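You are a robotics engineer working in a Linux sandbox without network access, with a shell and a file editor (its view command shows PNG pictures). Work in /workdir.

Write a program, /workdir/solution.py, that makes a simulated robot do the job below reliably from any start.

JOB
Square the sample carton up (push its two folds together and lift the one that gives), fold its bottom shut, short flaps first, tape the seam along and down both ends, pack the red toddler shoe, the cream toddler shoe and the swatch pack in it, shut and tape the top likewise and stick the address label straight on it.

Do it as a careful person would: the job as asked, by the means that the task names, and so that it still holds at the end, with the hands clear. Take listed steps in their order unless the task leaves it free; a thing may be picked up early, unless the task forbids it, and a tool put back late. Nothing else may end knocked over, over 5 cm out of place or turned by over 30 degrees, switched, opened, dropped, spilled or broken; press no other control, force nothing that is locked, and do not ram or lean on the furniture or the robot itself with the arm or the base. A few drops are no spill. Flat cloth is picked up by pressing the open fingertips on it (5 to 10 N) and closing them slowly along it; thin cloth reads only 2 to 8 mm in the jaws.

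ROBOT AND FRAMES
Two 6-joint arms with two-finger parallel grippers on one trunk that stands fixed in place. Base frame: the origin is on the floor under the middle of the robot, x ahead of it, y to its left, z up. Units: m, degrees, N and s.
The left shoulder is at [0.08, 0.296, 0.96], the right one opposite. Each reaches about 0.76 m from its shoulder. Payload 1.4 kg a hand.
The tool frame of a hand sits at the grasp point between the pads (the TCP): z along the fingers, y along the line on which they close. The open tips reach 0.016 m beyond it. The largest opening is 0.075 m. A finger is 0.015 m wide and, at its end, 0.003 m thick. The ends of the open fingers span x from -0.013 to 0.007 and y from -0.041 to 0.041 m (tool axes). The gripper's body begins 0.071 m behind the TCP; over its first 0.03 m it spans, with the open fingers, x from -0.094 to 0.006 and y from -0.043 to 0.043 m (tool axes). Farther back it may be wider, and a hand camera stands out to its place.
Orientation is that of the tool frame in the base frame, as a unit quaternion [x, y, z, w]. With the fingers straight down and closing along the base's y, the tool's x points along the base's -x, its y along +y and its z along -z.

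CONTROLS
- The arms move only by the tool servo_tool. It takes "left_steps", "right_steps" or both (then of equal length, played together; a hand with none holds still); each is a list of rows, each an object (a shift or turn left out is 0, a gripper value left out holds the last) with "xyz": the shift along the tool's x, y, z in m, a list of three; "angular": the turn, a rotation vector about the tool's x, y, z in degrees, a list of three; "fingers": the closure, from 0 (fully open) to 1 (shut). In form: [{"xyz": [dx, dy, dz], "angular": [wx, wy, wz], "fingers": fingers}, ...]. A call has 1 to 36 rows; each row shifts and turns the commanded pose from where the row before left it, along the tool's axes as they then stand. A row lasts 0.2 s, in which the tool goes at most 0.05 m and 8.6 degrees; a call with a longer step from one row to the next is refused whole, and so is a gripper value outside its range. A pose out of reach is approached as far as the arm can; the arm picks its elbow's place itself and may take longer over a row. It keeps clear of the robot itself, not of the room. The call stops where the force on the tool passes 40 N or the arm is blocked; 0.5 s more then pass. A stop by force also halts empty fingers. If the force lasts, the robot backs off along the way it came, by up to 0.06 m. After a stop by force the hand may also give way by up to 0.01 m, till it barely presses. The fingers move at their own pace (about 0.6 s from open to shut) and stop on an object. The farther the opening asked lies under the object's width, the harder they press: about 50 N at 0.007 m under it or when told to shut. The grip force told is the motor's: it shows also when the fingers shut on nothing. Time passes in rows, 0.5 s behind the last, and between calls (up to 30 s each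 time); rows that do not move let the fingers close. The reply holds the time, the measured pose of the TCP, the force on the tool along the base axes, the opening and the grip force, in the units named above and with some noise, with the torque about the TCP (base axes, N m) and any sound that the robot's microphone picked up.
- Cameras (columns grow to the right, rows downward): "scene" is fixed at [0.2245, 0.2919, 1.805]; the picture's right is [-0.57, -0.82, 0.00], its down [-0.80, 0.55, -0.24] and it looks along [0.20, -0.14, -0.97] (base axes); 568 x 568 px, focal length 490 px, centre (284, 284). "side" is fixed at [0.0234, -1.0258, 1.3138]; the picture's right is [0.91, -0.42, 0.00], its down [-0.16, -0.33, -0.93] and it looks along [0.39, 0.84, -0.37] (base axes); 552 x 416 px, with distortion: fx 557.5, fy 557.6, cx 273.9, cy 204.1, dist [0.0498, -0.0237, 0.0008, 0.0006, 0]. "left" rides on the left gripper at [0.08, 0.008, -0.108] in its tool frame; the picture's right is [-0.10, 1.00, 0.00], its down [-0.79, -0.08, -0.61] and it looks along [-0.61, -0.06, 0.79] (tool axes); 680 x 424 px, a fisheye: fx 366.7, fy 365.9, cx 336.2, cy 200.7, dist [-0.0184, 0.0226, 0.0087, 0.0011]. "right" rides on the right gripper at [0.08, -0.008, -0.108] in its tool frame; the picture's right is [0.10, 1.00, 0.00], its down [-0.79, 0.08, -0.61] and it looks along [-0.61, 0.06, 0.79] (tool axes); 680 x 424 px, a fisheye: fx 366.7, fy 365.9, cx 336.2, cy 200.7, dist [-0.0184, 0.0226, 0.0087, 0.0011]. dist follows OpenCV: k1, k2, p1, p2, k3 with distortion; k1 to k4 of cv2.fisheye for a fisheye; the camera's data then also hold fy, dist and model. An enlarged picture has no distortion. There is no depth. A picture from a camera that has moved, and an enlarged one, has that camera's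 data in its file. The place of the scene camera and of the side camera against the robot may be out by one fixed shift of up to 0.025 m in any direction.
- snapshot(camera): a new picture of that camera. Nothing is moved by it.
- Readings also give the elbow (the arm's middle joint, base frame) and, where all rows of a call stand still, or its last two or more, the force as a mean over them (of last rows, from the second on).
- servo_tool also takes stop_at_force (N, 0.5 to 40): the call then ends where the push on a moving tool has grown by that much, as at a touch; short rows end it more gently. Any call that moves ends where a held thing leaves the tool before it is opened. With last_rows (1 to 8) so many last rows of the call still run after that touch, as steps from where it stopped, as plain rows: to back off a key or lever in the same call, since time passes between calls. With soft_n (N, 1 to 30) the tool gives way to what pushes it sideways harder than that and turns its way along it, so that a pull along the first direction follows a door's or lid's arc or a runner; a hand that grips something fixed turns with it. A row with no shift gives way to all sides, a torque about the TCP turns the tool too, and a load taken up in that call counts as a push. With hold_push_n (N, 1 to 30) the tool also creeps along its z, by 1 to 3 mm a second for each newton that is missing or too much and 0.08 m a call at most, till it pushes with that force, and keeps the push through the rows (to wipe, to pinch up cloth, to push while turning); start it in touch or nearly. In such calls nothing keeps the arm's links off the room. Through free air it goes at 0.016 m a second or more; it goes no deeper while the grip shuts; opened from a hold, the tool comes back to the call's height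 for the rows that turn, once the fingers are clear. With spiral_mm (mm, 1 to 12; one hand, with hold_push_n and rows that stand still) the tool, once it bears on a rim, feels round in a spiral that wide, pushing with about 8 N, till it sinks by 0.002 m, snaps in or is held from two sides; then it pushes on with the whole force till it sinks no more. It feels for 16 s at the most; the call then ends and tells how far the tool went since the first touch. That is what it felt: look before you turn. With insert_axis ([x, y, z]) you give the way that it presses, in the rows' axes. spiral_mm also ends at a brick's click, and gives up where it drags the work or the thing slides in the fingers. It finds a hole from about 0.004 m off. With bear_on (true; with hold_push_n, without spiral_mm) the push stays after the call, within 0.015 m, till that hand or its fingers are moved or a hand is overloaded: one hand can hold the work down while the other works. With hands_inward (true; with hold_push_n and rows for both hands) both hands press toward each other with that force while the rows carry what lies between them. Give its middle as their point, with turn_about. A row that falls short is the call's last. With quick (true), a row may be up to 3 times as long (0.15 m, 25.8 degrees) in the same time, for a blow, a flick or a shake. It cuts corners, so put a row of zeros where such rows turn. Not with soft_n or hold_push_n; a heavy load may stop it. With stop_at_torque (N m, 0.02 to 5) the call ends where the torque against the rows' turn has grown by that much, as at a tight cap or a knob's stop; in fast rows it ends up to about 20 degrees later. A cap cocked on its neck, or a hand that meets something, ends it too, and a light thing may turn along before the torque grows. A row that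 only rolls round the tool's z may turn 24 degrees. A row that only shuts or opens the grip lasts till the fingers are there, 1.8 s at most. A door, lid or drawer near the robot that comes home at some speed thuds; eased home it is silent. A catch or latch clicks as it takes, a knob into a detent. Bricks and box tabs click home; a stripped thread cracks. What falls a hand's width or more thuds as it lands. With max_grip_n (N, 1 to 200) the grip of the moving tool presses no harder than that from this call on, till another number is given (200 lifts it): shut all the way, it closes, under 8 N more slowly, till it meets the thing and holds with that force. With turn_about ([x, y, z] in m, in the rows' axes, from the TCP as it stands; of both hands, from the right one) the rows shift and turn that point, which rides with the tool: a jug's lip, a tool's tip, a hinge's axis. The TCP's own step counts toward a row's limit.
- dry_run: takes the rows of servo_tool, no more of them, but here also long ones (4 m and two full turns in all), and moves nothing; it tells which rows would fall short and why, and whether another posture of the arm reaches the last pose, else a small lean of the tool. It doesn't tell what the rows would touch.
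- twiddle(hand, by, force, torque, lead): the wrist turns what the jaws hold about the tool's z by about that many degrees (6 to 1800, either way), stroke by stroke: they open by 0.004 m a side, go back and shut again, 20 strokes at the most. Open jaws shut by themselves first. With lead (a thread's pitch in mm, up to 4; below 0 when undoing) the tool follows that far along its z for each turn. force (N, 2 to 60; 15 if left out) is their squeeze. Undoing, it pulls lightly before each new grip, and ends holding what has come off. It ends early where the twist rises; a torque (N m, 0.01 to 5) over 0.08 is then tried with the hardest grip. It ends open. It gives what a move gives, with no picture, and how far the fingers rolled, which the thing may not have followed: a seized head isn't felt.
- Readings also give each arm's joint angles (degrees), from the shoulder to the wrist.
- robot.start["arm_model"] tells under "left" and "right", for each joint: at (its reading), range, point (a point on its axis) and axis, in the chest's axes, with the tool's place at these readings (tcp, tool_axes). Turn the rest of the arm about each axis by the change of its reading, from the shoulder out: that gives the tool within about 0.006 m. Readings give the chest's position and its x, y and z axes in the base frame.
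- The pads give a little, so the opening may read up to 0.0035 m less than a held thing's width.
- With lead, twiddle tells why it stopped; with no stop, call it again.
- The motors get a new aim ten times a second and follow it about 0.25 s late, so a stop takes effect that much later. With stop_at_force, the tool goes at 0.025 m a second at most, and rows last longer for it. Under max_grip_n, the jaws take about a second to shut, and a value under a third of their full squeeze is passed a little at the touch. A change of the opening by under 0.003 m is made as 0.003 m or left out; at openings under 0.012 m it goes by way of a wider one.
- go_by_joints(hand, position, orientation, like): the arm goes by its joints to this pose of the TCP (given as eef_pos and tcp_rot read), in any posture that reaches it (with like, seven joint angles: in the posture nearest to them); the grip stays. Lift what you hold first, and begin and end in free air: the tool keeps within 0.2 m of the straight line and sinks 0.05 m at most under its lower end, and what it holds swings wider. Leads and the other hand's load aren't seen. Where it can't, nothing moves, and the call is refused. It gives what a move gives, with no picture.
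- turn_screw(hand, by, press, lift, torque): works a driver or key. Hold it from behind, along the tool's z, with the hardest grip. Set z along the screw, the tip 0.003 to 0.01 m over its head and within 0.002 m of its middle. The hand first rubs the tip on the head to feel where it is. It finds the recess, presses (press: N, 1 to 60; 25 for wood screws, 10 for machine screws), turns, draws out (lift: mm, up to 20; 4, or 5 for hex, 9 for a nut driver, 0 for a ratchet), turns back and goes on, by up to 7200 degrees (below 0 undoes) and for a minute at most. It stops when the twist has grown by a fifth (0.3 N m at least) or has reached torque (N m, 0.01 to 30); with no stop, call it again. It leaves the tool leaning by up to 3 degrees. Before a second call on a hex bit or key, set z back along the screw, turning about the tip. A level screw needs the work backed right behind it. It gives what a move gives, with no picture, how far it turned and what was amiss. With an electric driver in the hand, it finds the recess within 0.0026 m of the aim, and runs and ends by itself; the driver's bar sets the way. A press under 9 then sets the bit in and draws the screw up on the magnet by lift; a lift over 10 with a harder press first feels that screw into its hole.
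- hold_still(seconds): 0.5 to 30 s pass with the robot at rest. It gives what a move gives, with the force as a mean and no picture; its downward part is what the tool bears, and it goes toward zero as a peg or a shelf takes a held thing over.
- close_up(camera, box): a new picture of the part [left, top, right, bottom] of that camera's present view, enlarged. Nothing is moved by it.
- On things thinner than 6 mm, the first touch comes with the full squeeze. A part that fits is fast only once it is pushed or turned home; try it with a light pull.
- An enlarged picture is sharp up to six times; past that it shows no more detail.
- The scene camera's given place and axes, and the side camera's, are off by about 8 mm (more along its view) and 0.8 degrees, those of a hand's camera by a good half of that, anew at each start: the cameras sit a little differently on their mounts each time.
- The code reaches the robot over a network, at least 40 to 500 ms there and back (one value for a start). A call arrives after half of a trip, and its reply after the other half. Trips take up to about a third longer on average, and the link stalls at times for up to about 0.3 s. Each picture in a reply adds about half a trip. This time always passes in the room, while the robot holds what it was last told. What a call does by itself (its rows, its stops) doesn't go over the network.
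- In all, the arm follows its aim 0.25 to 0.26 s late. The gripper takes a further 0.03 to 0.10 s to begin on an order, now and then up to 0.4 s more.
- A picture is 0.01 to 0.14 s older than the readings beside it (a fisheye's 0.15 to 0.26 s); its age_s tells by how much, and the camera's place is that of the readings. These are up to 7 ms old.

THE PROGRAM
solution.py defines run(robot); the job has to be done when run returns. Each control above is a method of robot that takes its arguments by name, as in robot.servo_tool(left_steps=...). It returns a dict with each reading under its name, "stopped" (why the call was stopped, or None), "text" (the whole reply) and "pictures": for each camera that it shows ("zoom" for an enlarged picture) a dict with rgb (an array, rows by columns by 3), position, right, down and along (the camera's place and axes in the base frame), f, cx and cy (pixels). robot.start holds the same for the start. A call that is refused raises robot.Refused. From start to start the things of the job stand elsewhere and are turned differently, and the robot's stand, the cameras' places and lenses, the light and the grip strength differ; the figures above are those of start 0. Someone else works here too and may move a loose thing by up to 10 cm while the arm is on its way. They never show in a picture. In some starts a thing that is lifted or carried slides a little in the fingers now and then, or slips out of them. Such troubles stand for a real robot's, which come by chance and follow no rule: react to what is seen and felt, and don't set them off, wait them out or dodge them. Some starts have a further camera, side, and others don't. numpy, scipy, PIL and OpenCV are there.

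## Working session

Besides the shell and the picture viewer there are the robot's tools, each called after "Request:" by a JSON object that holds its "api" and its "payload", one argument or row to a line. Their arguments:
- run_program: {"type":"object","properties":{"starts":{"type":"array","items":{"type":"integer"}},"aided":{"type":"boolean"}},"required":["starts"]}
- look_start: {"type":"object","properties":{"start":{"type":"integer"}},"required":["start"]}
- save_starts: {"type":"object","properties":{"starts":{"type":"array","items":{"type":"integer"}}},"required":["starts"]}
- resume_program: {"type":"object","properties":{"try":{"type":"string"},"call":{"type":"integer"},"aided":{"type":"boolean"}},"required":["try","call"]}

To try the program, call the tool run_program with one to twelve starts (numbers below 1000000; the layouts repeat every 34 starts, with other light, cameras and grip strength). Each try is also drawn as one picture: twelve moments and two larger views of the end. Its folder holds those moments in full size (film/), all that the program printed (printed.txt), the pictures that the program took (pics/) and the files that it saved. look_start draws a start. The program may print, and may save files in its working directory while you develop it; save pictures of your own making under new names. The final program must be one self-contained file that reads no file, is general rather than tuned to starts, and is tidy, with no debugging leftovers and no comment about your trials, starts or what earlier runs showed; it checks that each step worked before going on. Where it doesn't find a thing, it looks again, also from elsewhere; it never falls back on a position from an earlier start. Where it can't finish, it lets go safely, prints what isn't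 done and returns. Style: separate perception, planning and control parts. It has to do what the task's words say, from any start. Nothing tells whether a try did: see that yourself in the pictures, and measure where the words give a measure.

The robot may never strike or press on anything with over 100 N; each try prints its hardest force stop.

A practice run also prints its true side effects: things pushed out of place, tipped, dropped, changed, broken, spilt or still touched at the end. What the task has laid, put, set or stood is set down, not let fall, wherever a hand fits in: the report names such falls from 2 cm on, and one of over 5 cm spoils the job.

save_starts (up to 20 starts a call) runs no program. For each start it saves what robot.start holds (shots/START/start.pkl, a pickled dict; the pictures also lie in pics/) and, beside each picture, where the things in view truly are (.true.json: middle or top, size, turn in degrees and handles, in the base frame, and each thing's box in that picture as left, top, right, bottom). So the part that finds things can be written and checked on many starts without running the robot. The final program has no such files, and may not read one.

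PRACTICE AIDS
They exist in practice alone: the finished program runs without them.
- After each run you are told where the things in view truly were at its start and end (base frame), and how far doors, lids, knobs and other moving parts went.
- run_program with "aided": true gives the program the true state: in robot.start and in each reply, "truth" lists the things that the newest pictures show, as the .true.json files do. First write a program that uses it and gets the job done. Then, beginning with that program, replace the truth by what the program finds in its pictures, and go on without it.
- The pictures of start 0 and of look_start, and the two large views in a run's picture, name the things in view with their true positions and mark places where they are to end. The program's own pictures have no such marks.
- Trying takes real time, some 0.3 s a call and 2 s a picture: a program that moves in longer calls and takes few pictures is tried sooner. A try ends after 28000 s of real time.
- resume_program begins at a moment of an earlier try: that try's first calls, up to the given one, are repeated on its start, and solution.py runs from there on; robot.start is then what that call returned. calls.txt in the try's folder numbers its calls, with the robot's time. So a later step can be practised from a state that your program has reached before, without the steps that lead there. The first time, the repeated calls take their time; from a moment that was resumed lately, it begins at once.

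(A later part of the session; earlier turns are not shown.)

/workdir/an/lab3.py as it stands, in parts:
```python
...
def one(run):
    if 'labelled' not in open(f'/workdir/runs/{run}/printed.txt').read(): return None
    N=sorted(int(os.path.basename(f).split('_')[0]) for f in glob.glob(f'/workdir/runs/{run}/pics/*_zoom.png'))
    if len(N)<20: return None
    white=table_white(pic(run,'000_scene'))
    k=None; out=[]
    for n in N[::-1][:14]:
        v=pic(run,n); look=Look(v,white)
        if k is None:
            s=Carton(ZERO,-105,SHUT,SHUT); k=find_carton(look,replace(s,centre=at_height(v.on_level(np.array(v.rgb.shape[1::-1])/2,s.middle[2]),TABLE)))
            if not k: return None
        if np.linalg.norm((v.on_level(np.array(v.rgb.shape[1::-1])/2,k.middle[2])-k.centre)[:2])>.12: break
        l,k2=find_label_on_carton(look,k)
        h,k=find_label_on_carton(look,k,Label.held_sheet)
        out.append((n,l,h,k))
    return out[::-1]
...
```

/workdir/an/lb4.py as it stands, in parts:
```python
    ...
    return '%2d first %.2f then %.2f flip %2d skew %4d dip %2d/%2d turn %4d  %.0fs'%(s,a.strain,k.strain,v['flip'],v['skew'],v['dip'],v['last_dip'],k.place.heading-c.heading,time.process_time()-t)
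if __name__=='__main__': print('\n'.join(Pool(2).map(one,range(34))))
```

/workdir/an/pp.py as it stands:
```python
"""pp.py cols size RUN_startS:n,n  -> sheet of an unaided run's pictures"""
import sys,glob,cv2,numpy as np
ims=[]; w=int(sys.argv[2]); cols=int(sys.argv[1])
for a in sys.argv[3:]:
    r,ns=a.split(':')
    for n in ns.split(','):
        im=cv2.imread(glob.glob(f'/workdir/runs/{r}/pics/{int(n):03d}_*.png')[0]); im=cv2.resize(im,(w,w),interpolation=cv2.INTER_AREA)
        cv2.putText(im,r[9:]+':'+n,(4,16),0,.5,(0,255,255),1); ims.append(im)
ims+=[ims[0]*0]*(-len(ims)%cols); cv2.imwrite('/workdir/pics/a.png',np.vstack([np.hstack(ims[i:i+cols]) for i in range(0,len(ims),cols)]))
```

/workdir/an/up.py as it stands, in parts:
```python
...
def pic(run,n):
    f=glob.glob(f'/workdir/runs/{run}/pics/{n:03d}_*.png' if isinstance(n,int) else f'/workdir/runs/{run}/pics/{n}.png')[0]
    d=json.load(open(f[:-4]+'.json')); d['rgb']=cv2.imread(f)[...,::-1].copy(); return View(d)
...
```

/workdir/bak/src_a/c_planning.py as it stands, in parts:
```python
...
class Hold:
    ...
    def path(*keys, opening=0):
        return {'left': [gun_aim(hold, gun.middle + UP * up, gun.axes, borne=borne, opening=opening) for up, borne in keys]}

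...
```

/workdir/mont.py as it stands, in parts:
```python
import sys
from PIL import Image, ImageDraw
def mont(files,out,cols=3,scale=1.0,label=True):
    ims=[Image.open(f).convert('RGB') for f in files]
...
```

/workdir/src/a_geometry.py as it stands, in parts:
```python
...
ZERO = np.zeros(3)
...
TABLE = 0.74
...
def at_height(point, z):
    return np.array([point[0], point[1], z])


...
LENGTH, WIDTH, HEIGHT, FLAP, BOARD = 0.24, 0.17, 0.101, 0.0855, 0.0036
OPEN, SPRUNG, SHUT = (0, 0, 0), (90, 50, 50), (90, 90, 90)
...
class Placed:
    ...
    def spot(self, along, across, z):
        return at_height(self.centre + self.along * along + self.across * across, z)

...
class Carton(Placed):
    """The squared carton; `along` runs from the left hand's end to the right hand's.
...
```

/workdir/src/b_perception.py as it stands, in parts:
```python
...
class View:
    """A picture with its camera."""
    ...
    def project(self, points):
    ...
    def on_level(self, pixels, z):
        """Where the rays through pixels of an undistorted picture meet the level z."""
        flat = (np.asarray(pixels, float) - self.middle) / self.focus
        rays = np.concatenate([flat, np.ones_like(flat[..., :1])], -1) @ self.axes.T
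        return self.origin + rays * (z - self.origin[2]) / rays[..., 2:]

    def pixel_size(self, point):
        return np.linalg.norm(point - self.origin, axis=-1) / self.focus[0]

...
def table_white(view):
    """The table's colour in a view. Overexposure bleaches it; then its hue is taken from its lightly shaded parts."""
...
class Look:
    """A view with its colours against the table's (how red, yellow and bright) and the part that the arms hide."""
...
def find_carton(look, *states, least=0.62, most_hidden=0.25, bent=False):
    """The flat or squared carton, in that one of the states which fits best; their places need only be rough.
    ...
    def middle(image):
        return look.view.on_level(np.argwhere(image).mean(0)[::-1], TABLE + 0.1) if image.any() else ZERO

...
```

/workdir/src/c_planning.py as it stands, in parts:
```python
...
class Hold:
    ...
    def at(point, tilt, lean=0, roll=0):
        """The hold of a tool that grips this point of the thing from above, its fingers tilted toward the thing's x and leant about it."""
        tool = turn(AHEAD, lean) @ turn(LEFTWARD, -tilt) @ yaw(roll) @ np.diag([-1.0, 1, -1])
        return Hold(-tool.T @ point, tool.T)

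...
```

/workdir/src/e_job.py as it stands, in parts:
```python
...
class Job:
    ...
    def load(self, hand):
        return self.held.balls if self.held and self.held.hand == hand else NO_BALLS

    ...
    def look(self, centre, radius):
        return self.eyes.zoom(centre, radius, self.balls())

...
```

```bash
cd /workdir; sed -n 1,240p src/b_perception.py; cat an/up.py; ls runs | sed 's/_.*//' | uniq -c | tr '\n' ' '; nproc; df -h /workdir | tail -1
```

```text
# ======================================================================================================
# PERCEPTION
# ======================================================================================================

BOX_EDGES = [(a, a + bit) for a in range(8) for bit in (1, 2, 4) if not a & bit]


class View:
    """A picture with its camera."""

    def __init__(self, picture):
        self.rgb = np.asarray(picture['rgb'], np.uint8)
        self.origin = np.array(picture['position'], float)
        self.axes = np.column_stack([picture['right'], picture['down'], picture['along']])
        self.focus = np.array([picture['f'], picture.get('fy', picture['f'])], float)
        self.middle = np.array([picture['cx'], picture['cy']], float) - 0.5
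        self.fisheye = picture['dist'] if picture.get('model') == 'fisheye' else None

    def placed(self, origin, axes):
        view = copy.copy(self)
        view.origin, view.axes = origin, axes
        return view

    def project(self, points):
        local = (np.asarray(points) - self.origin) @ self.axes
        if self.fisheye is None:
            return self.middle + self.focus * local[..., :2] / local[..., 2:]
        radius = np.linalg.norm(local[..., :2], axis=-1, keepdims=True) + 1e-9
        angle = np.arctan2(radius, local[..., 2:]).clip(0, 1.4)
        angle = angle * np.polyval([*self.fisheye[::-1], 1], angle ** 2)
        return self.middle + self.focus * local[..., :2] * angle / radius

    def on_level(self, pixels, z):
        """Where the rays through pixels of an undistorted picture meet the level z."""
        flat = (np.asarray(pixels, float) - self.middle) / self.focus
        rays = np.concatenate([flat, np.ones_like(flat[..., :1])], -1) @ self.axes.T
        return self.origin + rays * (z - self.origin[2]) / rays[..., 2:]

    def pixel_size(self, point):
        return np.linalg.norm(point - self.origin, axis=-1) / self.focus[0]

    def shows(self, pixels):
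        return ((pixels > 3) & (pixels < np.array(self.rgb.shape[1::-1]) - 4)).all(-1)

    def silhouette(self, boxes):
        image = np.zeros(self.rgb.shape[:2], np.uint8)
        for box in boxes:
            points = self.project(box.corners() if self.fisheye is None else edge_points([box]))
            cv2.fillConvexPoly(image, cv2.convexHull(np.round(points * 16).astype(np.int32)), 1, shift=4)
        return image > 0


def edge_points(boxes, count=10):
    """Points along the boxes' edges, leaving out the very short ones."""
    ends = np.array([box.corners() for box in boxes])[:, BOX_EDGES].reshape(-1, 2, 3)
    ends = ends[np.linalg.norm(ends[:, 0] - ends[:, 1], axis=1) > 0.012]
    share = ((np.arange(count) + 0.5) / count)[:, None]
    return (ends[:, :1] * (1 - share) + ends[:, 1:] * share).reshape(-1, 3)


def disc(radius):
    return cv2.getStructuringElement(cv2.MORPH_ELLIPSE, (2 * max(1, round(radius)) + 1,) * 2)


def morph(mask, operation, radius):
    return cv2.morphologyEx(mask.astype(np.uint8), operation, disc(radius)) > 0


def blobs(mask):
    """The connected parts of a mask with their holes filled, largest first."""
    contours = cv2.findContours(mask.astype(np.uint8), cv2.RETR_EXTERNAL, cv2.CHAIN_APPROX_NONE)[0]
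    for contour in sorted(contours, key=cv2.contourArea, reverse=True):
        yield cv2.drawContours(np.zeros(mask.shape, np.uint8), [contour], 0, 1, -1) > 0


def filled(mask):
    contours = cv2.findContours(mask.astype(np.uint8), cv2.RETR_EXTERNAL, cv2.CHAIN_APPROX_NONE)[0]
    return cv2.drawContours(np.zeros(mask.shape, np.uint8), contours, -1, 1, -1) > 0


def hull(mask):
    corners = cv2.convexHull(np.argwhere(mask)[:, ::-1].astype(np.int32))
    return cv2.fillConvexPoly(np.zeros(mask.shape, np.uint8), corners, 1) > 0


def signed_distance(mask):
    inside, outside = (cv2.distanceTransform(part.astype(np.uint8), cv2.DIST_L2, 5) for part in (mask, ~mask))
    return np.where(mask, 0.5 - inside, outside - 0.5).clip(-1000, 1000).astype(float)


def sample(image, pixels):
    return map_coordinates(image, np.moveaxis(pixels[..., ::-1], -1, 0), order=1, mode='nearest')


def outline_of(view, boxes):
    """Which of the boxes' edge points lie on their outline in the view."""
    pixels = view.project(edge_points(boxes))
    silhouette = filled(morph(view.silhouette(boxes), cv2.MORPH_CLOSE, 0.005 / view.pixel_size(boxes[0].centre)))
    return view.shows(pixels) & (sample(signed_distance(silhouette), pixels) > -1.3)


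def table_white(view):
    """The table's colour in a view. Overexposure bleaches it; then its hue is taken from its lightly shaded parts."""
    spots = np.stack(np.meshgrid(np.arange(0.3, 0.68, 0.01), np.arange(-0.5, 0.55, 0.01), [TABLE]), -1).reshape(-1, 3)
    pixels = view.project(spots)
    columns, rows = pixels[view.shows(pixels)].astype(int).T
    colours = view.rgb[rows, columns].astype(float)
    if len(colours) < 50:
        raise Trouble('the table is not in view')
    blue = colours[:, 2]
    low, high = np.percentile(blue[blue >= 0.68 * np.percentile(blue, 98)], (45, 80))
    white = np.median(colours[(blue >= low) & (blue <= high)], axis=0)
    shaded = colours[(blue > 0.6 * white[2]) & (blue < 0.8 * white[2])]
    if white.max() < 245 or len(shaded) < 20:
        return white
    return np.maximum(white, white[2] * np.median(shaded / shaded[:, 2:], axis=0) / (1.08, 1.04, 1))


class Look:
    """A view with its colours against the table's (how red, yellow and bright) and the part that the arms hide."""

    def __init__(self, view, white, balls=()):
        self.view = view
        self.pixel = (view.origin[2] - TABLE - 0.05) / view.focus[0]
        level = (cv2.GaussianBlur(view.rgb.astype(np.float32), (0, 0), 0.7) + 2) / (white + 2)
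        self.red = np.log(level[..., 0] / level[..., 1])
        self.yellow = np.log(level[..., 1] / level[..., 2])
        self.bright = level[..., 1]
        warm = self.red + self.yellow
        self.brown = (warm > 0.27) & (self.red > 0.3 * self.yellow) & (self.red < 1.5 * self.yellow) & (self.bright > 0.045)
        self.card = self.brown & (warm < 0.85) & (self.bright > 0.2)
        self.reddish = (self.red > 0.35) & (self.yellow < 0.35 * self.red)
        self.blue = (self.yellow < -0.2) & (self.red < 0.05)
        self.dark = (self.bright < 0.45) & (np.abs(self.red) + np.abs(self.yellow) < 0.3) | (self.bright < 0.1)
        hidden = np.zeros(self.red.shape, np.uint8)
        for ball in balls:
            centre = np.clip(view.project(ball[:3]), -1e5, 1e5).astype(int)
            cv2.circle(hidden, tuple(centre.tolist()), int((ball[3] + 0.012) / view.pixel_size(ball[:3])), 1, -1)
        self.hidden = hidden > 0

    def patches(self, mask, z, least=0.0):
        """Each connected part of a mask, with the rectangle that it covers on the level z: (part, place, length, width)."""
        for part in blobs(mask):
            contour = max(cv2.findContours(part.astype(np.uint8), cv2.RETR_EXTERNAL, cv2.CHAIN_APPROX_NONE)[0], key=len)
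            points = self.view.on_level(contour[:, 0], z)[:, :2].astype(np.float32)
            if cv2.contourArea(points) < least:
                return
            centre, size, angle = cv2.minAreaRect(points * 1000)
            place = Placed(np.array([centre[0] / 1000, centre[1] / 1000, z]), angle + 90 * (size[1] > size[0]))
            yield part, place, max(size) / 1000, min(size) / 1000

    def pairs(self, mask, z, least, longest):
        """Like patches, for the hull of each part on the table and of each two of them."""
        parts = [part for part, place, length, _ in self.patches(mask, z, least) if in_reach(place) and length < longest]
        for first, second in itertools.combinations_with_replacement(parts, 2):
            yield next(self.patches(hull(first | second), z))

    def clean(self, mask, specks=0.0, gaps=0.0):
        """A mask without specks and gaps up to these radii."""
        if specks:
            mask = morph(mask, cv2.MORPH_OPEN, specks / self.pixel)
        return morph(mask, cv2.MORPH_CLOSE, gaps / self.pixel) if gaps else mask

    def at(self, image, points):
        return sample(image.astype(float), self.view.project(np.array(points)))

    def fit(self, mask, model, count, reach=0.012):
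        """Fits the outline of model(x), a list of boxes, to a mask; gives x and the share of the outline that agrees."""
        distance, x = signed_distance(mask), np.zeros(count + 1)
        size = self.view.pixel_size(model(x)[0].centre)
        for scale in (reach, reach / 3, 0.0015):
            outline = outline_of(self.view, model(x))
            seen = outline & (self.at(self.hidden, edge_points(model(x))) < 0.5)
            if seen.sum() <= 0.45 * outline.sum():
                return x, 0.0

            def misfit(x):
                """The last of x is how many mm the mask spills over the outline."""
                return (self.at(distance, edge_points(model(x))[seen]) * size + x[-1] / 1000) / scale

            x = least_squares(lambda x: np.r_[misfit(x), 0.02 * x, x[-1] * 0.001 / scale], x, loss='cauchy', max_nfev=15, ftol=1e-3).x
        agrees = np.abs(misfit(x)) < 2.2
        slopes = np.array([misfit(x + step) - misfit(x - step) for step in np.eye(count + 1)[:2] * 2])[:, agrees] * 1.5 / 4
        return x, float(agrees.mean()) * (np.linalg.eigvalsh(slopes @ slopes.T)[0] > 3 and abs(x[-1]) < 7)


def nudged(thing, x):
    """A thing shifted by x[0] and x[1] mm and turned by x[2] degrees."""
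    return thing.moved(x[0] / 1000, x[1] / 1000, x[2])


def in_reach(place, farthest=0.78):
    return 0.15 < place.centre[0] < farthest and abs(place.centre[1]) < 0.68


def find_flat_carton(look):
    mask = look.clean(look.card, 0.002, 0.005)
    for _, place, length, width in look.patches(look.clean(mask, 0.02), TABLE + 0.01, 0.05):
        if abs(length - 2 * FlatCarton.HALF) < 0.04 and abs(width - HEIGHT - 2 * FLAP) < 0.04:
            def slot_brightness(flat):
                return min(look.at(look.bright, [flat.spot(along, across, TABLE + 0.012) for across in (-0.11, -0.08, 0.08, 0.11)]).mean()
                           for along in WIDTH - flat.HALF + np.arange(-0.02, 0.02, 0.001))

            flat = min((FlatCarton(place.centre, wrap(place.heading + half) - 90) for half in (90, 270)), key=slot_brightness)
            x, agreement = look.fit(mask, lambda x: nudged(flat, x).boxes(), 3)
            if agreement > 0.6:
                return nudged(flat, x)
    return None


def find_carton(look, *states, least=0.62, most_hidden=0.25, bent=False):
    """The flat or squared carton, in that one of the states which fits best; their places need only be rough.
    With `bent`, so do the angles of the upper flaps."""
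    colour = look.card if isinstance(states[0], FlatCarton) else look.brown
    walled_in = look.clean(filled(look.clean(colour, gaps=0.005)), 0.02)
    mask = look.clean(look.clean(colour | walled_in, gaps=0.001), 0.002, 0.005)
    mask = np.any([part for part, *_ in look.patches(mask, TABLE, 0.003)] or [mask], axis=0)
    bulk = next(blobs(look.clean(next(blobs(mask), mask), 0.03)), None)
    if bulk is None:
        return None

    def middle(image):
        return look.view.on_level(np.argwhere(image).mean(0)[::-1], TABLE + 0.1) if image.any() else ZERO

    def limp(state):
        return isinstance(state, Carton) and state.lower == OPEN and state.upper != SHUT

    def least_card(state):
        """A label may cover a part of the finished carton."""
        return 0.7 if isinstance(state, Carton) and state.lower == state.upper == SHUT else 0.88

    def mirrored(state):
        """A carton that lies nearly flat has the same outline as one folded the other way, which its creases do not allow."""
        return limp(state) and state.lying and state.shear > 50

    def fit(start):
        def varied(x):
            return replace(nudged(start, x), shear=start.shear + x[3]) if limp(start) else nudged(start, x)

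"""looks from an unaided run's pics"""
from pl import *
import json,glob,cv2
def pic(run,n):
    f=glob.glob(f'/workdir/runs/{run}/pics/{n:03d}_*.png' if isinstance(n,int) else f'/workdir/runs/{run}/pics/{n}.png')[0]
    d=json.load(open(f[:-4]+'.json')); d['rgb']=cv2.imread(f)[...,::-1].copy(); return View(d)
def ulook(run,n): return Look(pic(run,n),table_white(pic(run,'000_scene')))
      1 003       1 004       1 005       1 006       3 007       1 008       1 009       1 010       1 011       1 012       1 013       1 014       1 015       1 016       1 017       3 018       1 019       1 020       1 021       1 022       1 023       1 024       1 025       1 026       1 027       1 028       1 029       1 030       1 031       1 032       1 033       1 034       1 035       4 036       3 037       4 038       6 039       1 040       1 041       1 042       1 043       1 044       1 045       1 046       1 047       1 048       1 049       1 050      10 051       1 052       1 053       1 054       8 055       8 056       4 057       1 058       8 059      10 060       1 061      11 062      12 064       8 065       5 066      10 067       6 068       1 069       1 070       1 071      12 072       6 073       1 074      12 075       1 076       2 077      12 078       1 079       1 080       1 081       5 082      12 083       1 084       3 085      12 086       1 087       1 088       1 089       9 090       1 091      10 092      12 093       3 094       1 095       1 096      12 097      12 098       1 099       1 100       1 101       1 102       1 103       8 104       1 105       1 106       1 107      12 108       1 109      12 110       1 111      12 112       2 113       1 114      12 115 2
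/dev/vda        252G   21G   61G  25% /
```

```bash
cd /workdir; python3 an/pp.py 4 400 115_start260:130,131,134,143,160,182,183,193
```

```text
(no output)
```

View /workdir/pics/a.png

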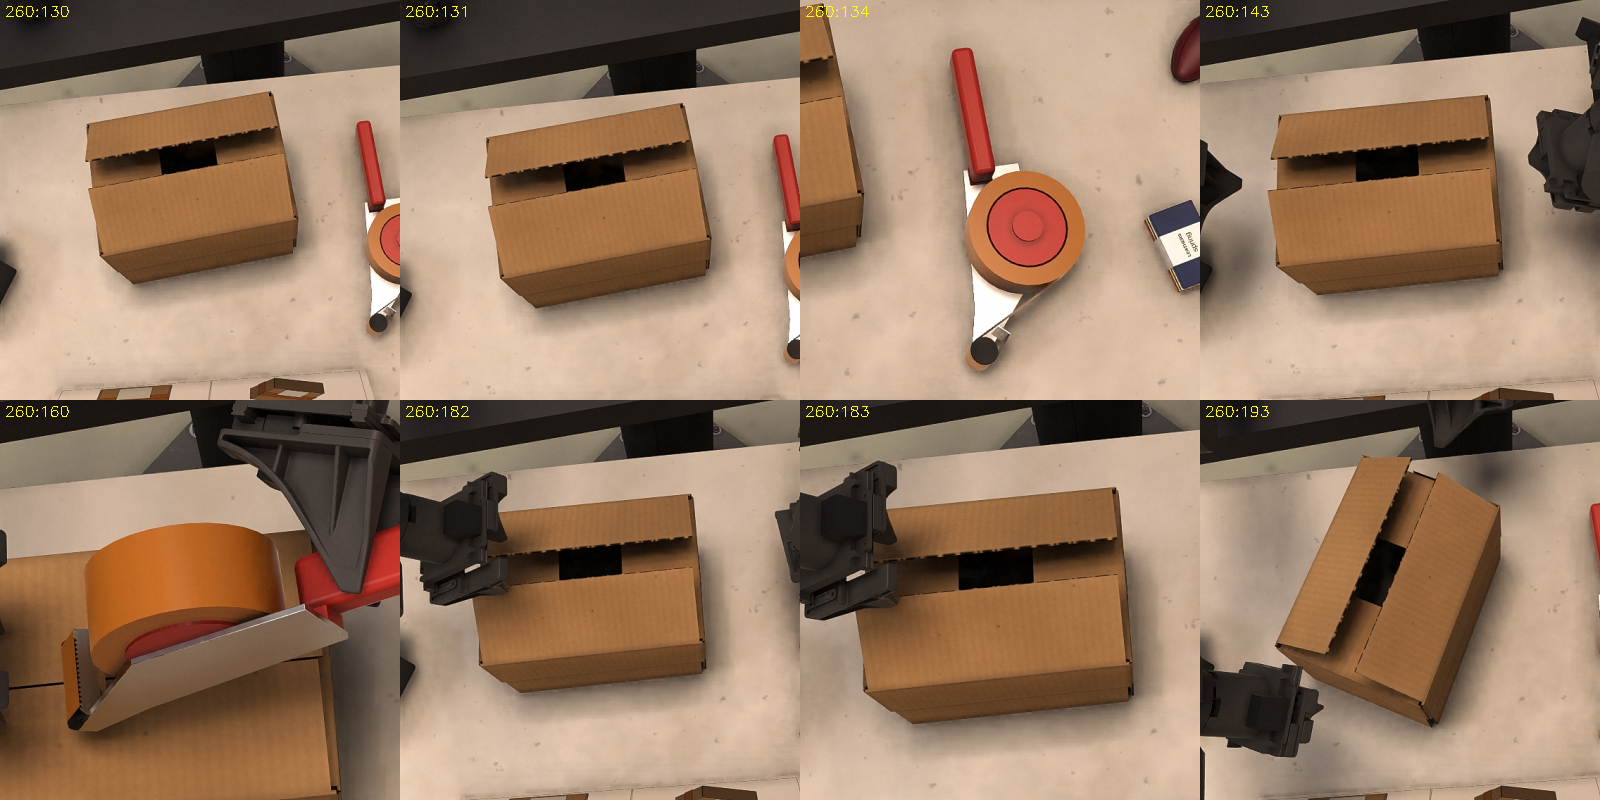

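```bash
cd /workdir/an; cat pl.py; cat > tapeset.py <<'EOF'
"""collect the tape-check pictures of unaided runs with a carton fit -> tapeset.pkl"""
from up import *
import sys,os,pickle
from multiprocessing import Pool
def meta(f):
    d=json.load(open(f[:-4]+'.json')); d['rgb']=np.zeros((2,2,3),np.uint8); v=View(d)
    c=v.on_level(v.middle,TABLE+0.1); return v.pixel_size(c)*v.middle[1]
def one(run):
    out=[]
    try: white=table_white(pic(run,'000_scene'))
    except Exception: return out
    fs=sorted(glob.glob(f'/workdir/runs/{run}/pics/*_zoom.png'),key=lambda f:int(os.path.basename(f).split('_')[0]))
    ns=[int(os.path.basename(f).split('_')[0]) for f in fs]; rs=[meta(f) for f in fs]
    lefts=[int(os.path.basename(f).split('_')[0]) for f in glob.glob(f'/workdir/runs/{run}/pics/*_left.png')]
    for i,n in enumerate(ns):
        if n<100 or i<2 or ns[i-1]!=n-1 or not 0.185<rs[i]<0.235: continue
        if not any(r<0.135 for r in rs[max(0,i-4):i-1]): continue
        v=pic(run,n); look=Look(v,white)
        lower=SHUT if any(150<m<n for m in lefts) or (len(out)>=2 and n>out[-1][1]+170) or (out and out[-1][2].lower==SHUT) else OPEN
        s=Carton(ZERO,-100,SHUT,lower); s=replace(s,centre=at_height(v.on_level(np.array(v.rgb.shape[1::-1])/2,s.middle[2]),TABLE))
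        k=find_carton(look,s,most_hidden=1)
        out.append((run,n,k or s,bool(k)))
    return out
if __name__=='__main__':
    runs=[os.path.basename(r) for p in sys.argv[1:] for r in sorted(glob.glob(f'/workdir/runs/{p}_*'))]
    rows=Pool(2).map(one,runs,1); print([len(r) for r in rows])
    pickle.dump(sum(rows,[]),open('tapeset.pkl','wb'))
EOF
time python3 tapeset.py 083 086 093 098 110 112 115
```

```text
import os; os.environ['OMP_NUM_THREADS']=os.environ['OPENBLAS_NUM_THREADS']='1'
from log import *
import json,time
M=src('a','b','c','d','e'); globals().update({k:v for k,v in M.__dict__.items() if k[0]!='_'})
LAY=json.load(open('/workdir/an/layouts.json'))
def layout(s):
    d=LAY[str(s)]; P=lambda C,k,o=0:C(np.array(d[k][0]),d[k][1]+o)
    return P(FlatCarton,'flat'),Bench(tuple(d['edge']),{'gun':P(Gun,'red tape gun'),'label':P(Label,'address label',-90),'red shoe':P(Shoe,'red shoe'),'cream shoe':P(Shoe,'cream shoe'),'swatch pack':P(Swatch,'swatch pack')})
_tune=M.tune
def tune2(build,place,bench,movable=False,but=(),**r):
    last={}
    def b2(p,**v): last.update(v); return build(p,**v)
    s=_tune(b2,place,bench,movable,but,**r); s.values={k:round(float(v),3 if abs(v)<1.01 else 0) for k,v in last.items()}; s.values.update(getattr(build,'keywords',{})); s.bench=bench; s.but=but; return s
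M.tune=tune2
_rep=M.replace
def rep2(o,**k):
    n=_rep(o,**k)
    if hasattr(o,'values'): n.values,n.bench,n.but=o.values,o.bench,o.but
    return n
M.replace=rep2
def explain(s,lim=.6):
    names=[n for n,p in s.phases.items() for i in range(max(len(x) for x in p.values()))]; out=[]; arms=[]
    def add(tag,v):
        if v.max()>lim: out.append('%s@%s %.1f'%(tag,names[v.argmax()],v.max()))
    for h,t in s.tracks().items():
        q,sl=inverse(h,np.array([a.tcp for a in t]),np.array([a.axes for a in t])); b=arm_balls(h,q,[a.opening for a in t]); i=sl.argmin()
        m=np.minimum(q[i]-JOINT_LOW,JOINT_HIGH-q[i]); add(h[0]+':'+('q%d=%d'%(m.argmin()+1,q[i][m.argmin()]) if m.min()<=sl[i]+1e-6 else 'reach'),1-sl/JOINT_MARGIN)
        for n,th in s.bench.things.items():
            if n not in s.but: add(h[0]+':'+n,1-gap_to_boxes(b,th.boxes())/CLEARANCE)
        add(h[0]+':back',1-gap_to_boxes(b,s.bench.boxes()[:1])/CLEARANCE); add(h[0]+':work',1-(gap_to_boxes(b[:,s.bare:],s.work)+s.snug)/CLEARANCE); add(h[0]+':rt',1-gap_to_robot_and_table(b)/CLEARANCE)
        arms.append(arm_balls(h,q,[a.opening for a in t],s.load if h=='left' else NO_BALLS))
    if len(arms)==2: add('arms',1-(gap_between(*arms)-.004)/CLEARANCE)
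    out+=['gap%d %.1f'%(i,1-g/CLEARANCE) for i,g in enumerate(s.gaps) if 1-g/CLEARANCE>lim]
    return ' '.join(out)
def pl(p): return '(%.2f %.2f %d)'%(*p.centre[:2],p.heading)
def show(s,v=False): return '%.1f %s %s'%(s.strain,explain(s),s.values if v else '')
def pmap(f,L):
    import multiprocessing as mp
    with mp.Pool(2) as p:
        for r in p.imap(f,L): print(r,flush=True)
[0, 0, 0, 0, 0, 0, 0, 0, 2, 0, 0, 0, 2, 0, 0, 0, 0, 0, 2, 0, 0, 0, 0, 3, 0, 0, 0, 0, 0, 0, 0, 0, 0, 1, 0, 0, 2, 0, 0, 0, 0, 0, 0, 0, 2, 0, 0, 0, 0, 0, 0, 0, 3, 0, 0, 0, 0, 0, 0, 0, 0, 0, 0, 0, 0, 0, 0, 0, 0, 0, 2, 0, 0, 0, 0, 0, 0, 0, 0, 0, 0, 0, 0, 0]
real	0m7.381s
user	0m9.661s
sys	0m0.421s
```

```bash
cd /workdir/an; python3 - <<'EOF'
from tapeset import *
for run in ('115_start260','115_start246'):
    fs=sorted(glob.glob(f'/workdir/runs/{run}/pics/*_zoom.png'))
    print(' '.join('%s:%.3f'%(os.path.basename(f)[:3],meta(f)) for f in fs))
EOF
sed -n 598,640p ../src/b_perception.py
```

```text
036:0.161 038:0.138 039:0.010 067:0.154 083:0.146 092:0.155 100:0.143 112:0.143 113:0.173 128:0.143 130:0.172 131:0.180 134:0.047 143:0.130 160:0.101 182:0.127 183:0.101 193:0.127 204:0.127 206:0.156 215:0.127 217:0.047 235:0.096 255:0.094 274:0.094 298:0.125 299:0.101 302:0.125 304:0.047 321:0.125 323:0.047 324:0.047 325:0.041 326:0.242 327:0.086 328:0.053 341:0.047 355:0.099 373:0.100 398:0.127 399:0.099 407:0.122 416:0.124 418:0.007 427:0.159 446:0.159 448:0.187 456:0.153 465:0.153 473:0.153 475:0.182 478:0.201 498:0.159 500:0.189 503:0.044 526:0.159 528:0.187 539:0.159 540:0.146 549:0.159 562:0.173 564:0.203 565:0.161 567:0.047 576:0.101 578:0.130 594:-0.000 617:0.099 618:0.037 627:0.100 636:0.100 639:0.130 648:0.100 650:0.047 665:0.005 687:0.104 688:0.039 690:-0.006 704:0.013 706:0.039 709:0.039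 721:0.044 727:0.112 729:0.047
034:0.252 036:0.328 037:0.241 065:0.234 085:0.244 095:0.228 098:0.257 110:0.228 111:0.252 126:0.230 128:0.259 129:0.247 132:0.210 149:0.200 174:0.223 175:0.194 185:0.223 195:0.223 205:0.223 207:0.210 225:0.203 250:0.223 251:0.199 259:0.239 268:0.268 278:0.266 280:0.275 304:0.263 306:0.292 316:0.262 325:0.262 335:0.262 337:0.154 347:0.228 374:0.230 376:0.259 378:0.346 403:0.230 405:0.259 416:0.228 417:0.219 426:0.205 439:0.216 441:0.245 442:0.196 444:0.210 452:0.259 470:0.214 493:0.257 494:0.199 503:0.257 513:0.257 515:0.210 534:0.214 555:0.257 556:0.201 558:0.102 572:0.121 574:0.201 585:0.206 592:0.268 594:0.297 596:0.210
class Eyes:
    """Takes the pictures, with the measured errors of the cameras' places taken out."""

    def __init__(self, robot):
        self.robot = robot
        self.scene = View(robot.start['pictures']['scene'])
        self.white = table_white(self.scene)
        self.scene_error = ZERO, EYE
        self.mount_error = {hand: (ZERO, EYE) for hand in SIDE}

    def overview(self, balls):
        self.scene = View(self.robot.snapshot(camera='scene')['pictures']['scene'])
        self.white = table_white(self.scene)
        return Look(self._righted(self.scene), self.white, balls)

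    def zoom(self, centre, radius, balls):
        view = self._righted(self.scene)
        middle, half = view.project(centre), radius / view.pixel_size(centre)
        size = np.array(view.rgb.shape[1::-1])
        box = np.r_[np.clip(middle - half, 0, size - 20), np.clip(middle + half, 20, size)].round().astype(int)
        return Look(self._righted(View(self.robot.close_up(camera='scene', box=box.tolist())['pictures']['zoom'])), self.white, balls)

    def as_read(self, hand):
        """A hand camera's look, from where the readings put it."""
        view = View(self.robot.snapshot(camera=hand)['pictures'][hand])
        return Look(view, table_white(view))

    def hand_view(self, hand, pose, read_pose):
        (tcp, axes), (read_tcp, read_axes), (slide, twist) = pose, read_pose, self.mount_error[hand]
        view = View(self.robot.snapshot(camera=hand)['pictures'][hand])
        return view.placed(tcp + axes @ (read_axes.T @ (view.origin - read_tcp) + slide), axes @ twist @ read_axes.T @ view.axes)

    @staticmethod
    def from_above(view):
        """A hand camera's look, redrawn as if that camera looked straight down."""
        down = View(dict(rgb=view.rgb, position=view.origin, right=-LEFTWARD, down=-AHEAD, along=-UP, f=420, cx=360, cy=360))
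        pixels = view.project(down.on_level(np.indices((720, 720)).T, TABLE))
        down.rgb = cv2.remap(view.rgb, pixels.astype(np.float32), None, cv2.INTER_LINEAR)
        return Look(down, table_white(view))

    def _righted(self, view):
        shift, twist = self.scene_error
        return view.placed(view.origin + shift, twist @ view.axes)
```

```bash
cd /workdir/an; python3 - <<'EOF'
import re
s=open('tapeset.py').read()
s=s.replace("""    c=v.on_level(v.middle,TABLE+0.1); return v.pixel_size(c)*v.middle[1]""","""    from PIL import Image
    size=np.array(Image.open(f).size); c=v.on_level(size/2,TABLE+0.1); return v.pixel_size(c)*size.max()/2""")
open('tapeset.py','w').write(s)
from tapeset import *
for run in ('115_start260','115_start246'):
    fs=sorted(glob.glob(f'/workdir/runs/{run}/pics/*_zoom.png'))
    print(' '.join('%s:%.3f'%(os.path.basename(f)[:3],meta(f)) for f in fs))
EOF
time python3 tapeset.py 083 086 093 098 110 112 115
```

```text
036:0.267 038:0.253 039:0.254 067:0.245 083:0.245 092:0.246 100:0.245 112:0.246 113:0.260 128:0.246 130:0.274 131:0.259 134:0.182 143:0.246 160:0.141 182:0.246 183:0.207 193:0.245 204:0.245 206:0.275 215:0.245 217:0.182 235:0.141 255:0.141 274:0.141 298:0.246 299:0.207 302:0.244 304:0.182 321:0.244 323:0.182 324:0.226 325:0.244 326:0.230 327:0.231 328:0.233 341:0.182 355:0.141 373:0.142 398:0.246 399:0.207 407:0.245 416:0.246 418:0.186 427:0.245 446:0.245 448:0.274 456:0.245 465:0.245 473:0.245 475:0.274 478:0.185 498:0.245 500:0.275 503:0.185 526:0.245 528:0.274 539:0.245 540:0.239 549:0.238 562:0.245 564:0.275 565:0.238 567:0.182 576:0.245 578:0.274 594:0.126 617:0.245 618:0.192 627:0.245 636:0.245 639:0.274 648:0.245 650:0.182 665:0.128 687:0.246 688:0.191 690:0.195 704:0.214 706:0.191 709:0.191 721:0.190 727:0.246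 729:0.190
034:0.267 036:0.255 037:0.254 065:0.245 085:0.245 095:0.245 098:0.274 110:0.245 111:0.259 126:0.245 128:0.274 129:0.260 132:0.183 149:0.140 174:0.245 175:0.207 185:0.245 195:0.245 205:0.245 207:0.183 225:0.139 250:0.245 251:0.208 259:0.244 268:0.245 278:0.245 280:0.186 304:0.245 306:0.275 316:0.245 325:0.245 335:0.245 337:0.185 347:0.245 374:0.245 376:0.274 378:0.186 403:0.245 405:0.274 416:0.245 417:0.239 426:0.239 439:0.245 441:0.274 442:0.238 444:0.183 452:0.245 470:0.126 493:0.245 494:0.190 503:0.245 513:0.245 515:0.183 534:0.125 555:0.245 556:0.190 558:0.195 572:0.215 574:0.190 585:0.191 592:0.245 594:0.275 596:0.190
[0, 2, 0, 2, 2, 2, 0, 3, 2, 2, 4, 4, 4, 2, 2, 2, 2, 4, 2, 2, 2, 2, 4, 2, 2, 0, 2, 0, 4, 2, 2, 2, 2, 0, 2, 2, 2, 2, 0, 3, 4, 2, 2, 2, 0, 2, 4, 2, 2, 2, 2, 4, 2, 2, 2, 2, 2, 2, 2, 2, 2, 3, 2, 2, 2, 2, 2, 2, 2, 0, 2, 4, 3, 2, 2, 2, 2, 0, 3, 2, 2, 2, 2, 3]
real	0m25.569s
user	0m45.134s
sys	0m1.071s
```

```bash
cd /workdir/an; sed -i 's/r<0.135/r<0.16/; s/0.185<rs\[i\]<0.235/0.18<rs[i]<0.225/' tapeset.py; time python3 tapeset.py 083 086 093 098 110 112 115
cat > tapefeat.py <<'EOF'
from up import *
import pickle
D=pickle.load(open('tapeset.pkl','rb')); W={}
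def look_of(run,n):
    if run not in W: W[run]=table_white(pic(run,'000_scene'))
    return Look(pic(run,n),W[run])
def rect(img,view,k,w=130,h=90):
    g=np.stack(np.meshgrid(np.linspace(-.13,.13,w),np.linspace(.09,-.09,h)),-1)
    p=view.project(k.spot(0,0,k.top)+g[...,:1]*k.along+g[...,1:]*k.across).astype(np.float32)
    return cv2.remap(img,p[...,0],p[...,1],cv2.INTER_LINEAR)
if __name__=='__main__':
    ims=[]
    for run,n,k,ok in D:
        v=pic(run,n); im=rect(v.rgb,v,k,104,66).astype(float); im=(im*150/np.median(im[...,0])).clip(0,255).astype(np.uint8)[...,::-1].copy()
        cv2.putText(im,f'{run[9:]}:{n}{"" if ok else "?"}',(2,10),0,.36,(0,255,255),1); ims.append(im)
    print(len(ims)); c=18; ims+=[ims[0]*0]*(-len(ims)%c)
    cv2.imwrite('/workdir/pics/a.png',np.vstack([np.hstack(ims[i:i+c]) for i in range(0,len(ims),c)]))
EOF
python3 tapefeat.py
```

```text
[0, 4, 0, 4, 4, 4, 2, 4, 4, 4, 4, 4, 4, 4, 4, 4, 4, 4, 4, 4, 4, 4, 4, 4, 4, 2, 4, 2, 4, 4, 4, 4, 4, 2, 4, 4, 4, 4, 0, 4, 4, 4, 4, 4, 2, 4, 4, 4, 4, 4, 4, 4, 4, 4, 4, 4, 4, 4, 4, 4, 4, 5, 4, 4, 4, 4, 4, 4, 4, 2, 4, 4, 5, 4, 4, 4, 4, 3, 4, 5, 4, 4, 4, 4]
314
real	0m40.942s
user	1m19.256s
sys	0m1.139s
```

View /workdir/pics/a.png

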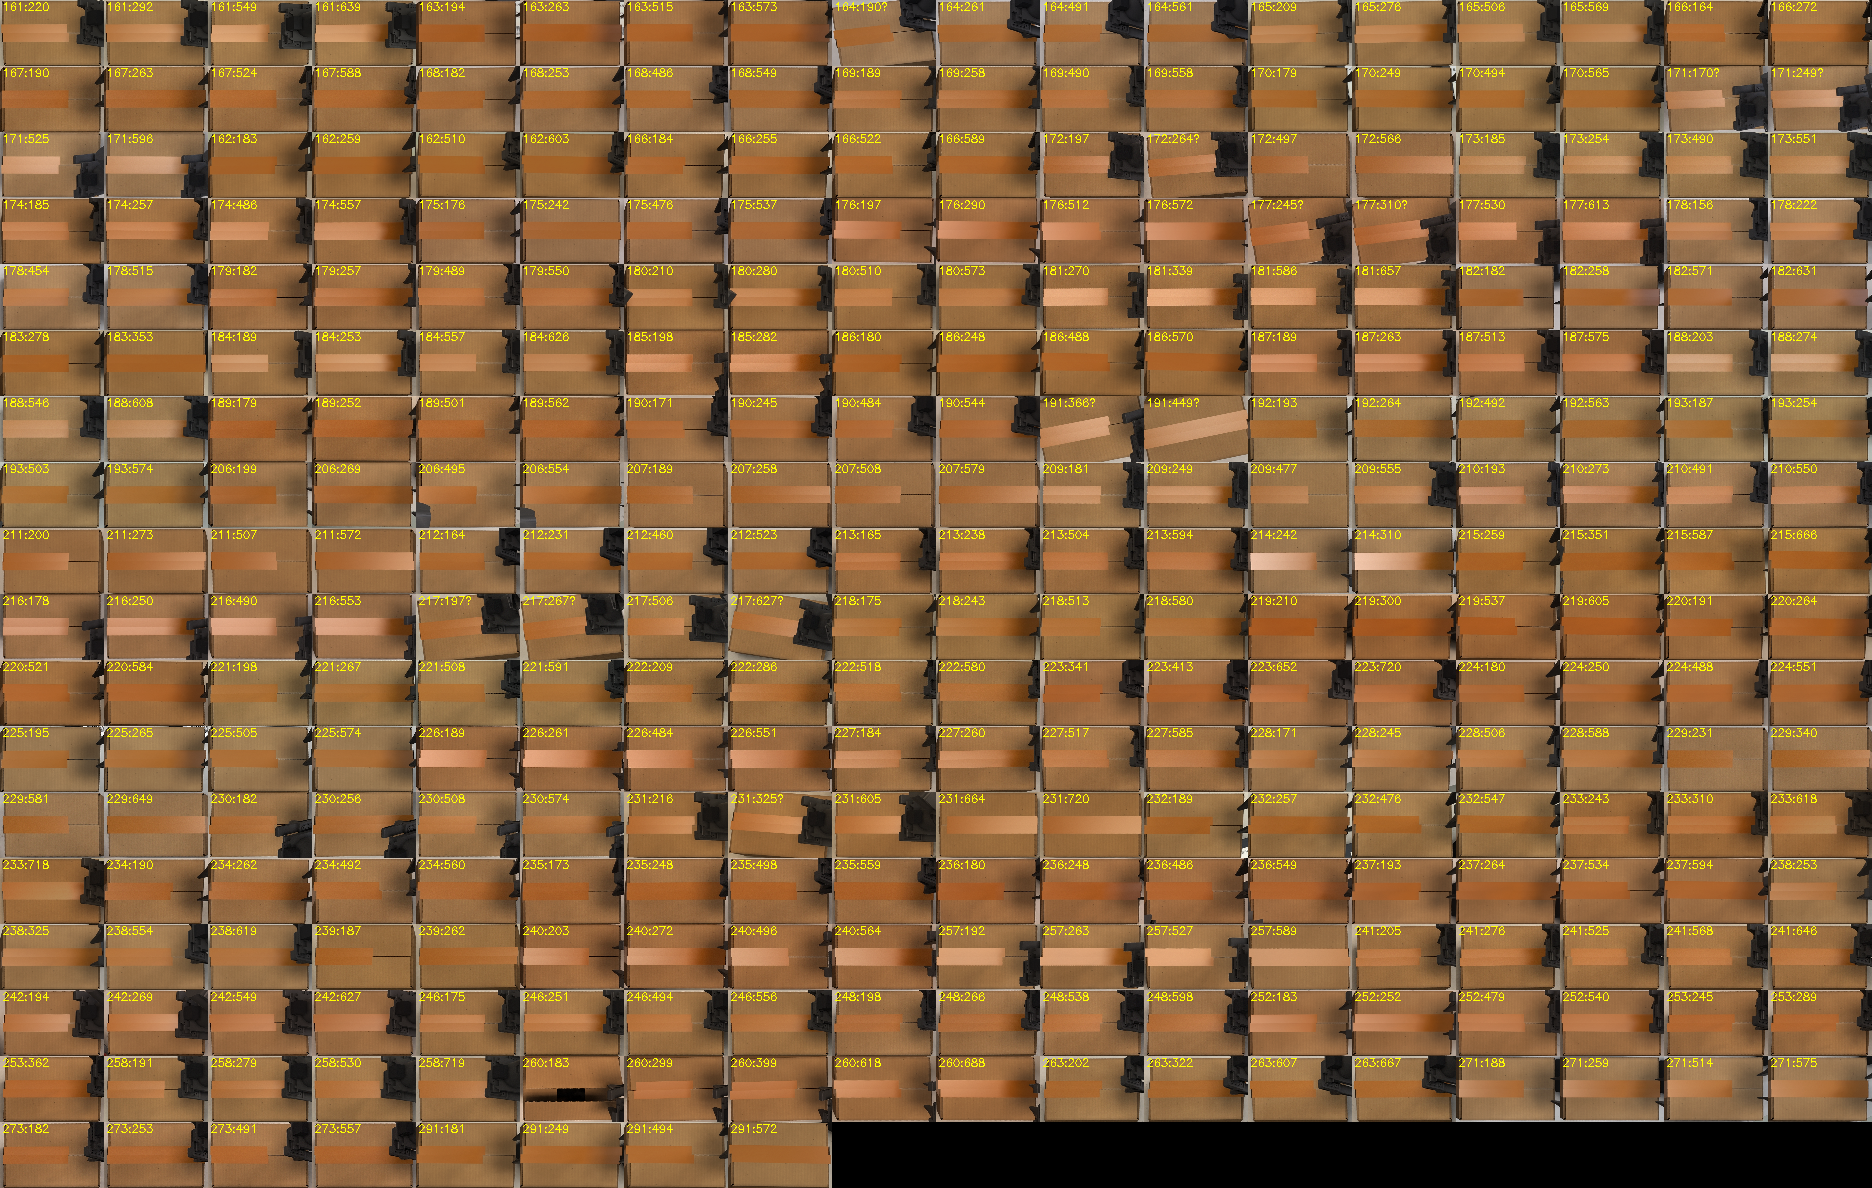

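```bash
cd /workdir/an; cat > tapef2.py <<'EOF'
from tapefeat import *
from tapeset import meta
import os
from multiprocessing import Pool
def feats(look,k):
    def colour(along,offsets):
        points=[k.spot(along+step,o,k.top) for step in (-0.003,0,0.003) for o in offsets]
        return np.median([look.at(look.red,points),look.at(look.yellow,points),np.log(look.at(look.bright,points))/2],axis=1)
    A=(np.arange(12)-5.5)*LENGTH/12
    f=np.array([[colour(a,s*np.array((0.006,0.009,0.012)))-colour(a,s*np.array((0.037,0.04,0.043))) for s in (-1,1)] for a in A])
    g=np.array([colour(a,(-0.014,-0.008,0.008,0.014))-colour(a,(-0.04,-0.034,0.034,0.04)) for a in A])
    lines=np.array([np.median(look.at(look.bright,[k.spot(a,c,k.top) for a in np.linspace(-0.03,0.0,9)])) for c in np.arange(-0.06,0.0601,0.002)])
    return f,g,lines.min()/np.median(lines)
def pos(d):
    run,n,k,ok=d; return (run,n)+feats(look_of(run,n),k)
def neg(d):
    run,n,k,ok=d
    fs=[f for f in sorted(glob.glob(f'/workdir/runs/{run}/pics/*_zoom.png')) if n-90<int(os.path.basename(f).split('_')[0])<n-20 and 0.23<meta(f)<0.28]
    if not fs: return None
    m=int(os.path.basename(fs[-1]).split('_')[0]); look=look_of(run,m)
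    c=find_carton(look,replace(k,upper=SPRUNG),most_hidden=1)
    return c and (run,m)+feats(look,replace(c,upper=SHUT))
if __name__=='__main__':
    good=[d for d in D if d[3]]
    first=[d for i,d in enumerate(D) if d[3] and (i==0 or D[i-1][0]!=d[0] or d[1]-D[i-1][1]>150)]
    with Pool(2) as p: P=p.map(pos,good); N=[x for x in p.map(neg,first) if x]
    pickle.dump((P,N,[(d[0],d[1]) for d in first]),open('tapef2.pkl','wb'))
EOF
time python3 tapef2.py; python3 - <<'EOF'
import pickle,numpy as np
np.set_printoptions(precision=3,suppress=True,linewidth=200)
P,N,first=pickle.load(open('/workdir/an/tapef2.pkl','rb'))
print(len(P),len(N))
g=np.array([p[3][1:6] for p in P]).reshape(-1,3)
print('tape',np.percentile(g,(0,1,5,50,95,99,100),axis=0).T)
b=np.array([p[3][8:10] for p in P if (p[0],p[1]) in first]).reshape(-1,3)
print('bare',np.percentile(b,(0,1,5,50,95,99,100),axis=0).T)
print('dark pos',sorted((round(p[4],2),p[0][9:],p[1]) for p in P)[:8])
print('dark neg',sorted((round(p[4],2),p[0][9:],p[1]) for p in N)[-12:])
for w in ((1,0,0),(1,0,1),(1,0,.6),(1,.2,1),(1,0,2)):
    s=np.array([(p[3][:6]@w).min() for p in P]); o=s.argsort()[:7]
    t=np.array([(p[3][:6]@w).min() for p in N])
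    s2=np.array([(p[2][:6]@w).min() for p in P]); o2=s2.argsort()[:9]
    print(w,[(round(s[i],3),P[i][0][9:],P[i][1]) for i in o],'\n  neg',np.sort(t)[-5:],'bare',np.percentile(b@w,(50,90,95,99)),'\n  sides',[(round(s2[i],3),P[i][0][9:],P[i][1]) for i in o2])
EOF
```

```text
302 147
tape [[-0.095 -0.049 -0.012  0.141  0.216  0.229  0.238]
 [-0.22  -0.204 -0.152  0.132  0.373  0.43   0.471]
 [-0.701 -0.088 -0.069 -0.001  0.166  0.212  0.25 ]]
bare [[-0.223 -0.202 -0.079 -0.003  0.004  0.009  0.019]
 [-0.36  -0.325 -0.134 -0.009  0.004  0.019  0.048]
 [-0.417 -0.347 -0.153 -0.01   0.006  0.012  0.09 ]]
dark pos [(np.float64(0.03), '260', 183), (np.float64(0.78), '257', 263), (np.float64(0.81), '178', 222), (np.float64(0.82), '171', 525), (np.float64(0.82), '177', 530), (np.float64(0.82), '182', 182), (np.float64(0.82), '257', 527), (np.float64(0.83), '178', 454)]
dark neg [(np.float64(0.3), '209', 137), (np.float64(0.3), '216', 449), (np.float64(0.32), '242', 145), (np.float64(0.36), '231', 173), (np.float64(0.37), '188', 140), (np.float64(0.37), '257', 488), (np.float64(0.4), '226', 145), (np.float64(0.41), '214', 189), (np.float64(0.44), '257', 147), (np.float64(0.94), '161', 509), (np.float64(0.95), '184', 497), (np.float64(0.97), '258', 642)]
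(1, 0, 0) [(np.float64(-0.099), '240', 496), (np.float64(-0.097), '240', 564), (np.float64(-0.091), '240', 272), (np.float64(-0.09), '240', 203), (np.float64(-0.058), '214', 242), (np.float64(-0.056), '226', 261), (np.float64(-0.052), '214', 310)] 
  neg [0.015 0.018 0.02  0.024 0.048] bare [-0.003  0.002  0.004  0.009] 
  sides [(np.float64(-0.138), '260', 183), (np.float64(-0.105), '240', 564), (np.float64(-0.097), '240', 272), (np.float64(-0.096), '240', 203), (np.float64(-0.096), '240', 496), (np.float64(-0.062), '214', 310), (np.float64(-0.059), '226', 261), (np.float64(-0.058), '214', 242), (np.float64(-0.057), '181', 270)]
(1, 0, 1) [(np.float64(-0.711), '260', 183), (np.float64(-0.001), '241', 525), (np.float64(0.001), '260', 299), (np.float64(0.001), '231', 664), (np.float64(0.055), '233', 618), (np.float64(0.061), '233', 718), (np.float64(0.096), '162', 510)] 
  neg [0.082 0.124 0.137 0.384 0.428] bare [-0.013  0.     0.003  0.013] 
  sides [(np.float64(-1.552), '260', 183), (np.float64(-0.303), '180', 210), (np.float64(-0.011), '260', 299), (np.float64(-0.006), '231', 664), (np.float64(-0.004), '241', 525), (np.float64(0.05), '233', 618), (np.float64(0.05), '233', 718), (np.float64(0.083), '162', 510), (np.float64(0.089), '233', 310)]
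(1, 0, 0.6) [(np.float64(-0.43), '260', 183), (np.float64(-0.001), '260', 299), (np.float64(0.002), '231', 664), (np.float64(0.003), '241', 525), (np.float64(0.016), '233', 618), (np.float64(0.025), '233', 718), (np.float64(0.028), '240', 564)] 
  neg [0.059 0.094 0.094 0.229 0.256] bare [-0.01  -0.001  0.002  0.007] 
  sides [(np.float64(-0.986), '260', 183), (np.float64(-0.203), '180', 210), (np.float64(-0.008), '260', 299), (np.float64(-0.005), '231', 664), (np.float64(-0.004), '241', 525), (np.float64(0.015), '233', 718), (np.float64(0.018), '233', 618), (np.float64(0.021), '240', 564), (np.float64(0.025), '240', 496)]
(1, 0.2, 1) [(np.float64(-0.735), '260', 183), (np.float64(-0.003), '241', 525), (np.float64(0.001), '231', 664), (np.float64(0.001), '260', 299), (np.float64(0.04), '233', 618), (np.float64(0.047), '233', 718), (np.float64(0.066), '240', 564)] 
  neg [0.109 0.116 0.118 0.38  0.426] bare [-0.015 -0.001  0.002  0.023] 
  sides [(np.float64(-1.575), '260', 183), (np.float64(-0.348), '180', 210), (np.float64(-0.01), '260', 299), (np.float64(-0.005), '241', 525), (np.float64(-0.005), '231', 664), (np.float64(0.034), '233', 618), (np.float64(0.035), '233', 718), (np.float64(0.053), '240', 496), (np.float64(0.062), '240', 564)]
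(1, 0, 2) [(np.float64(-1.412), '260', 183), (np.float64(-0.012), '241', 525), (np.float64(-0.0), '231', 664), (np.float64(0.006), '260', 299), (np.float64(0.034), '162', 510), (np.float64(0.036), '182', 258), (np.float64(0.037), '192', 492)] 
  neg [0.139 0.197 0.231 0.772 0.857] bare [-0.023  0.003  0.007  0.02 ] 
  sides [(np.float64(-2.965), '260', 183), (np.float64(-0.555), '180', 210), (np.float64(-0.019), '260', 299), (np.float64(-0.016), '182', 258), (np.float64(-0.009), '192', 492), (np.float64(-0.008), '231', 664), (np.float64(-0.007), '189', 252), (np.float64(-0.007), '232', 257), (np.float64(-0.005), '241', 525)]
real	0m29.968s
user	0m56.169s
sys	0m2.463s
```

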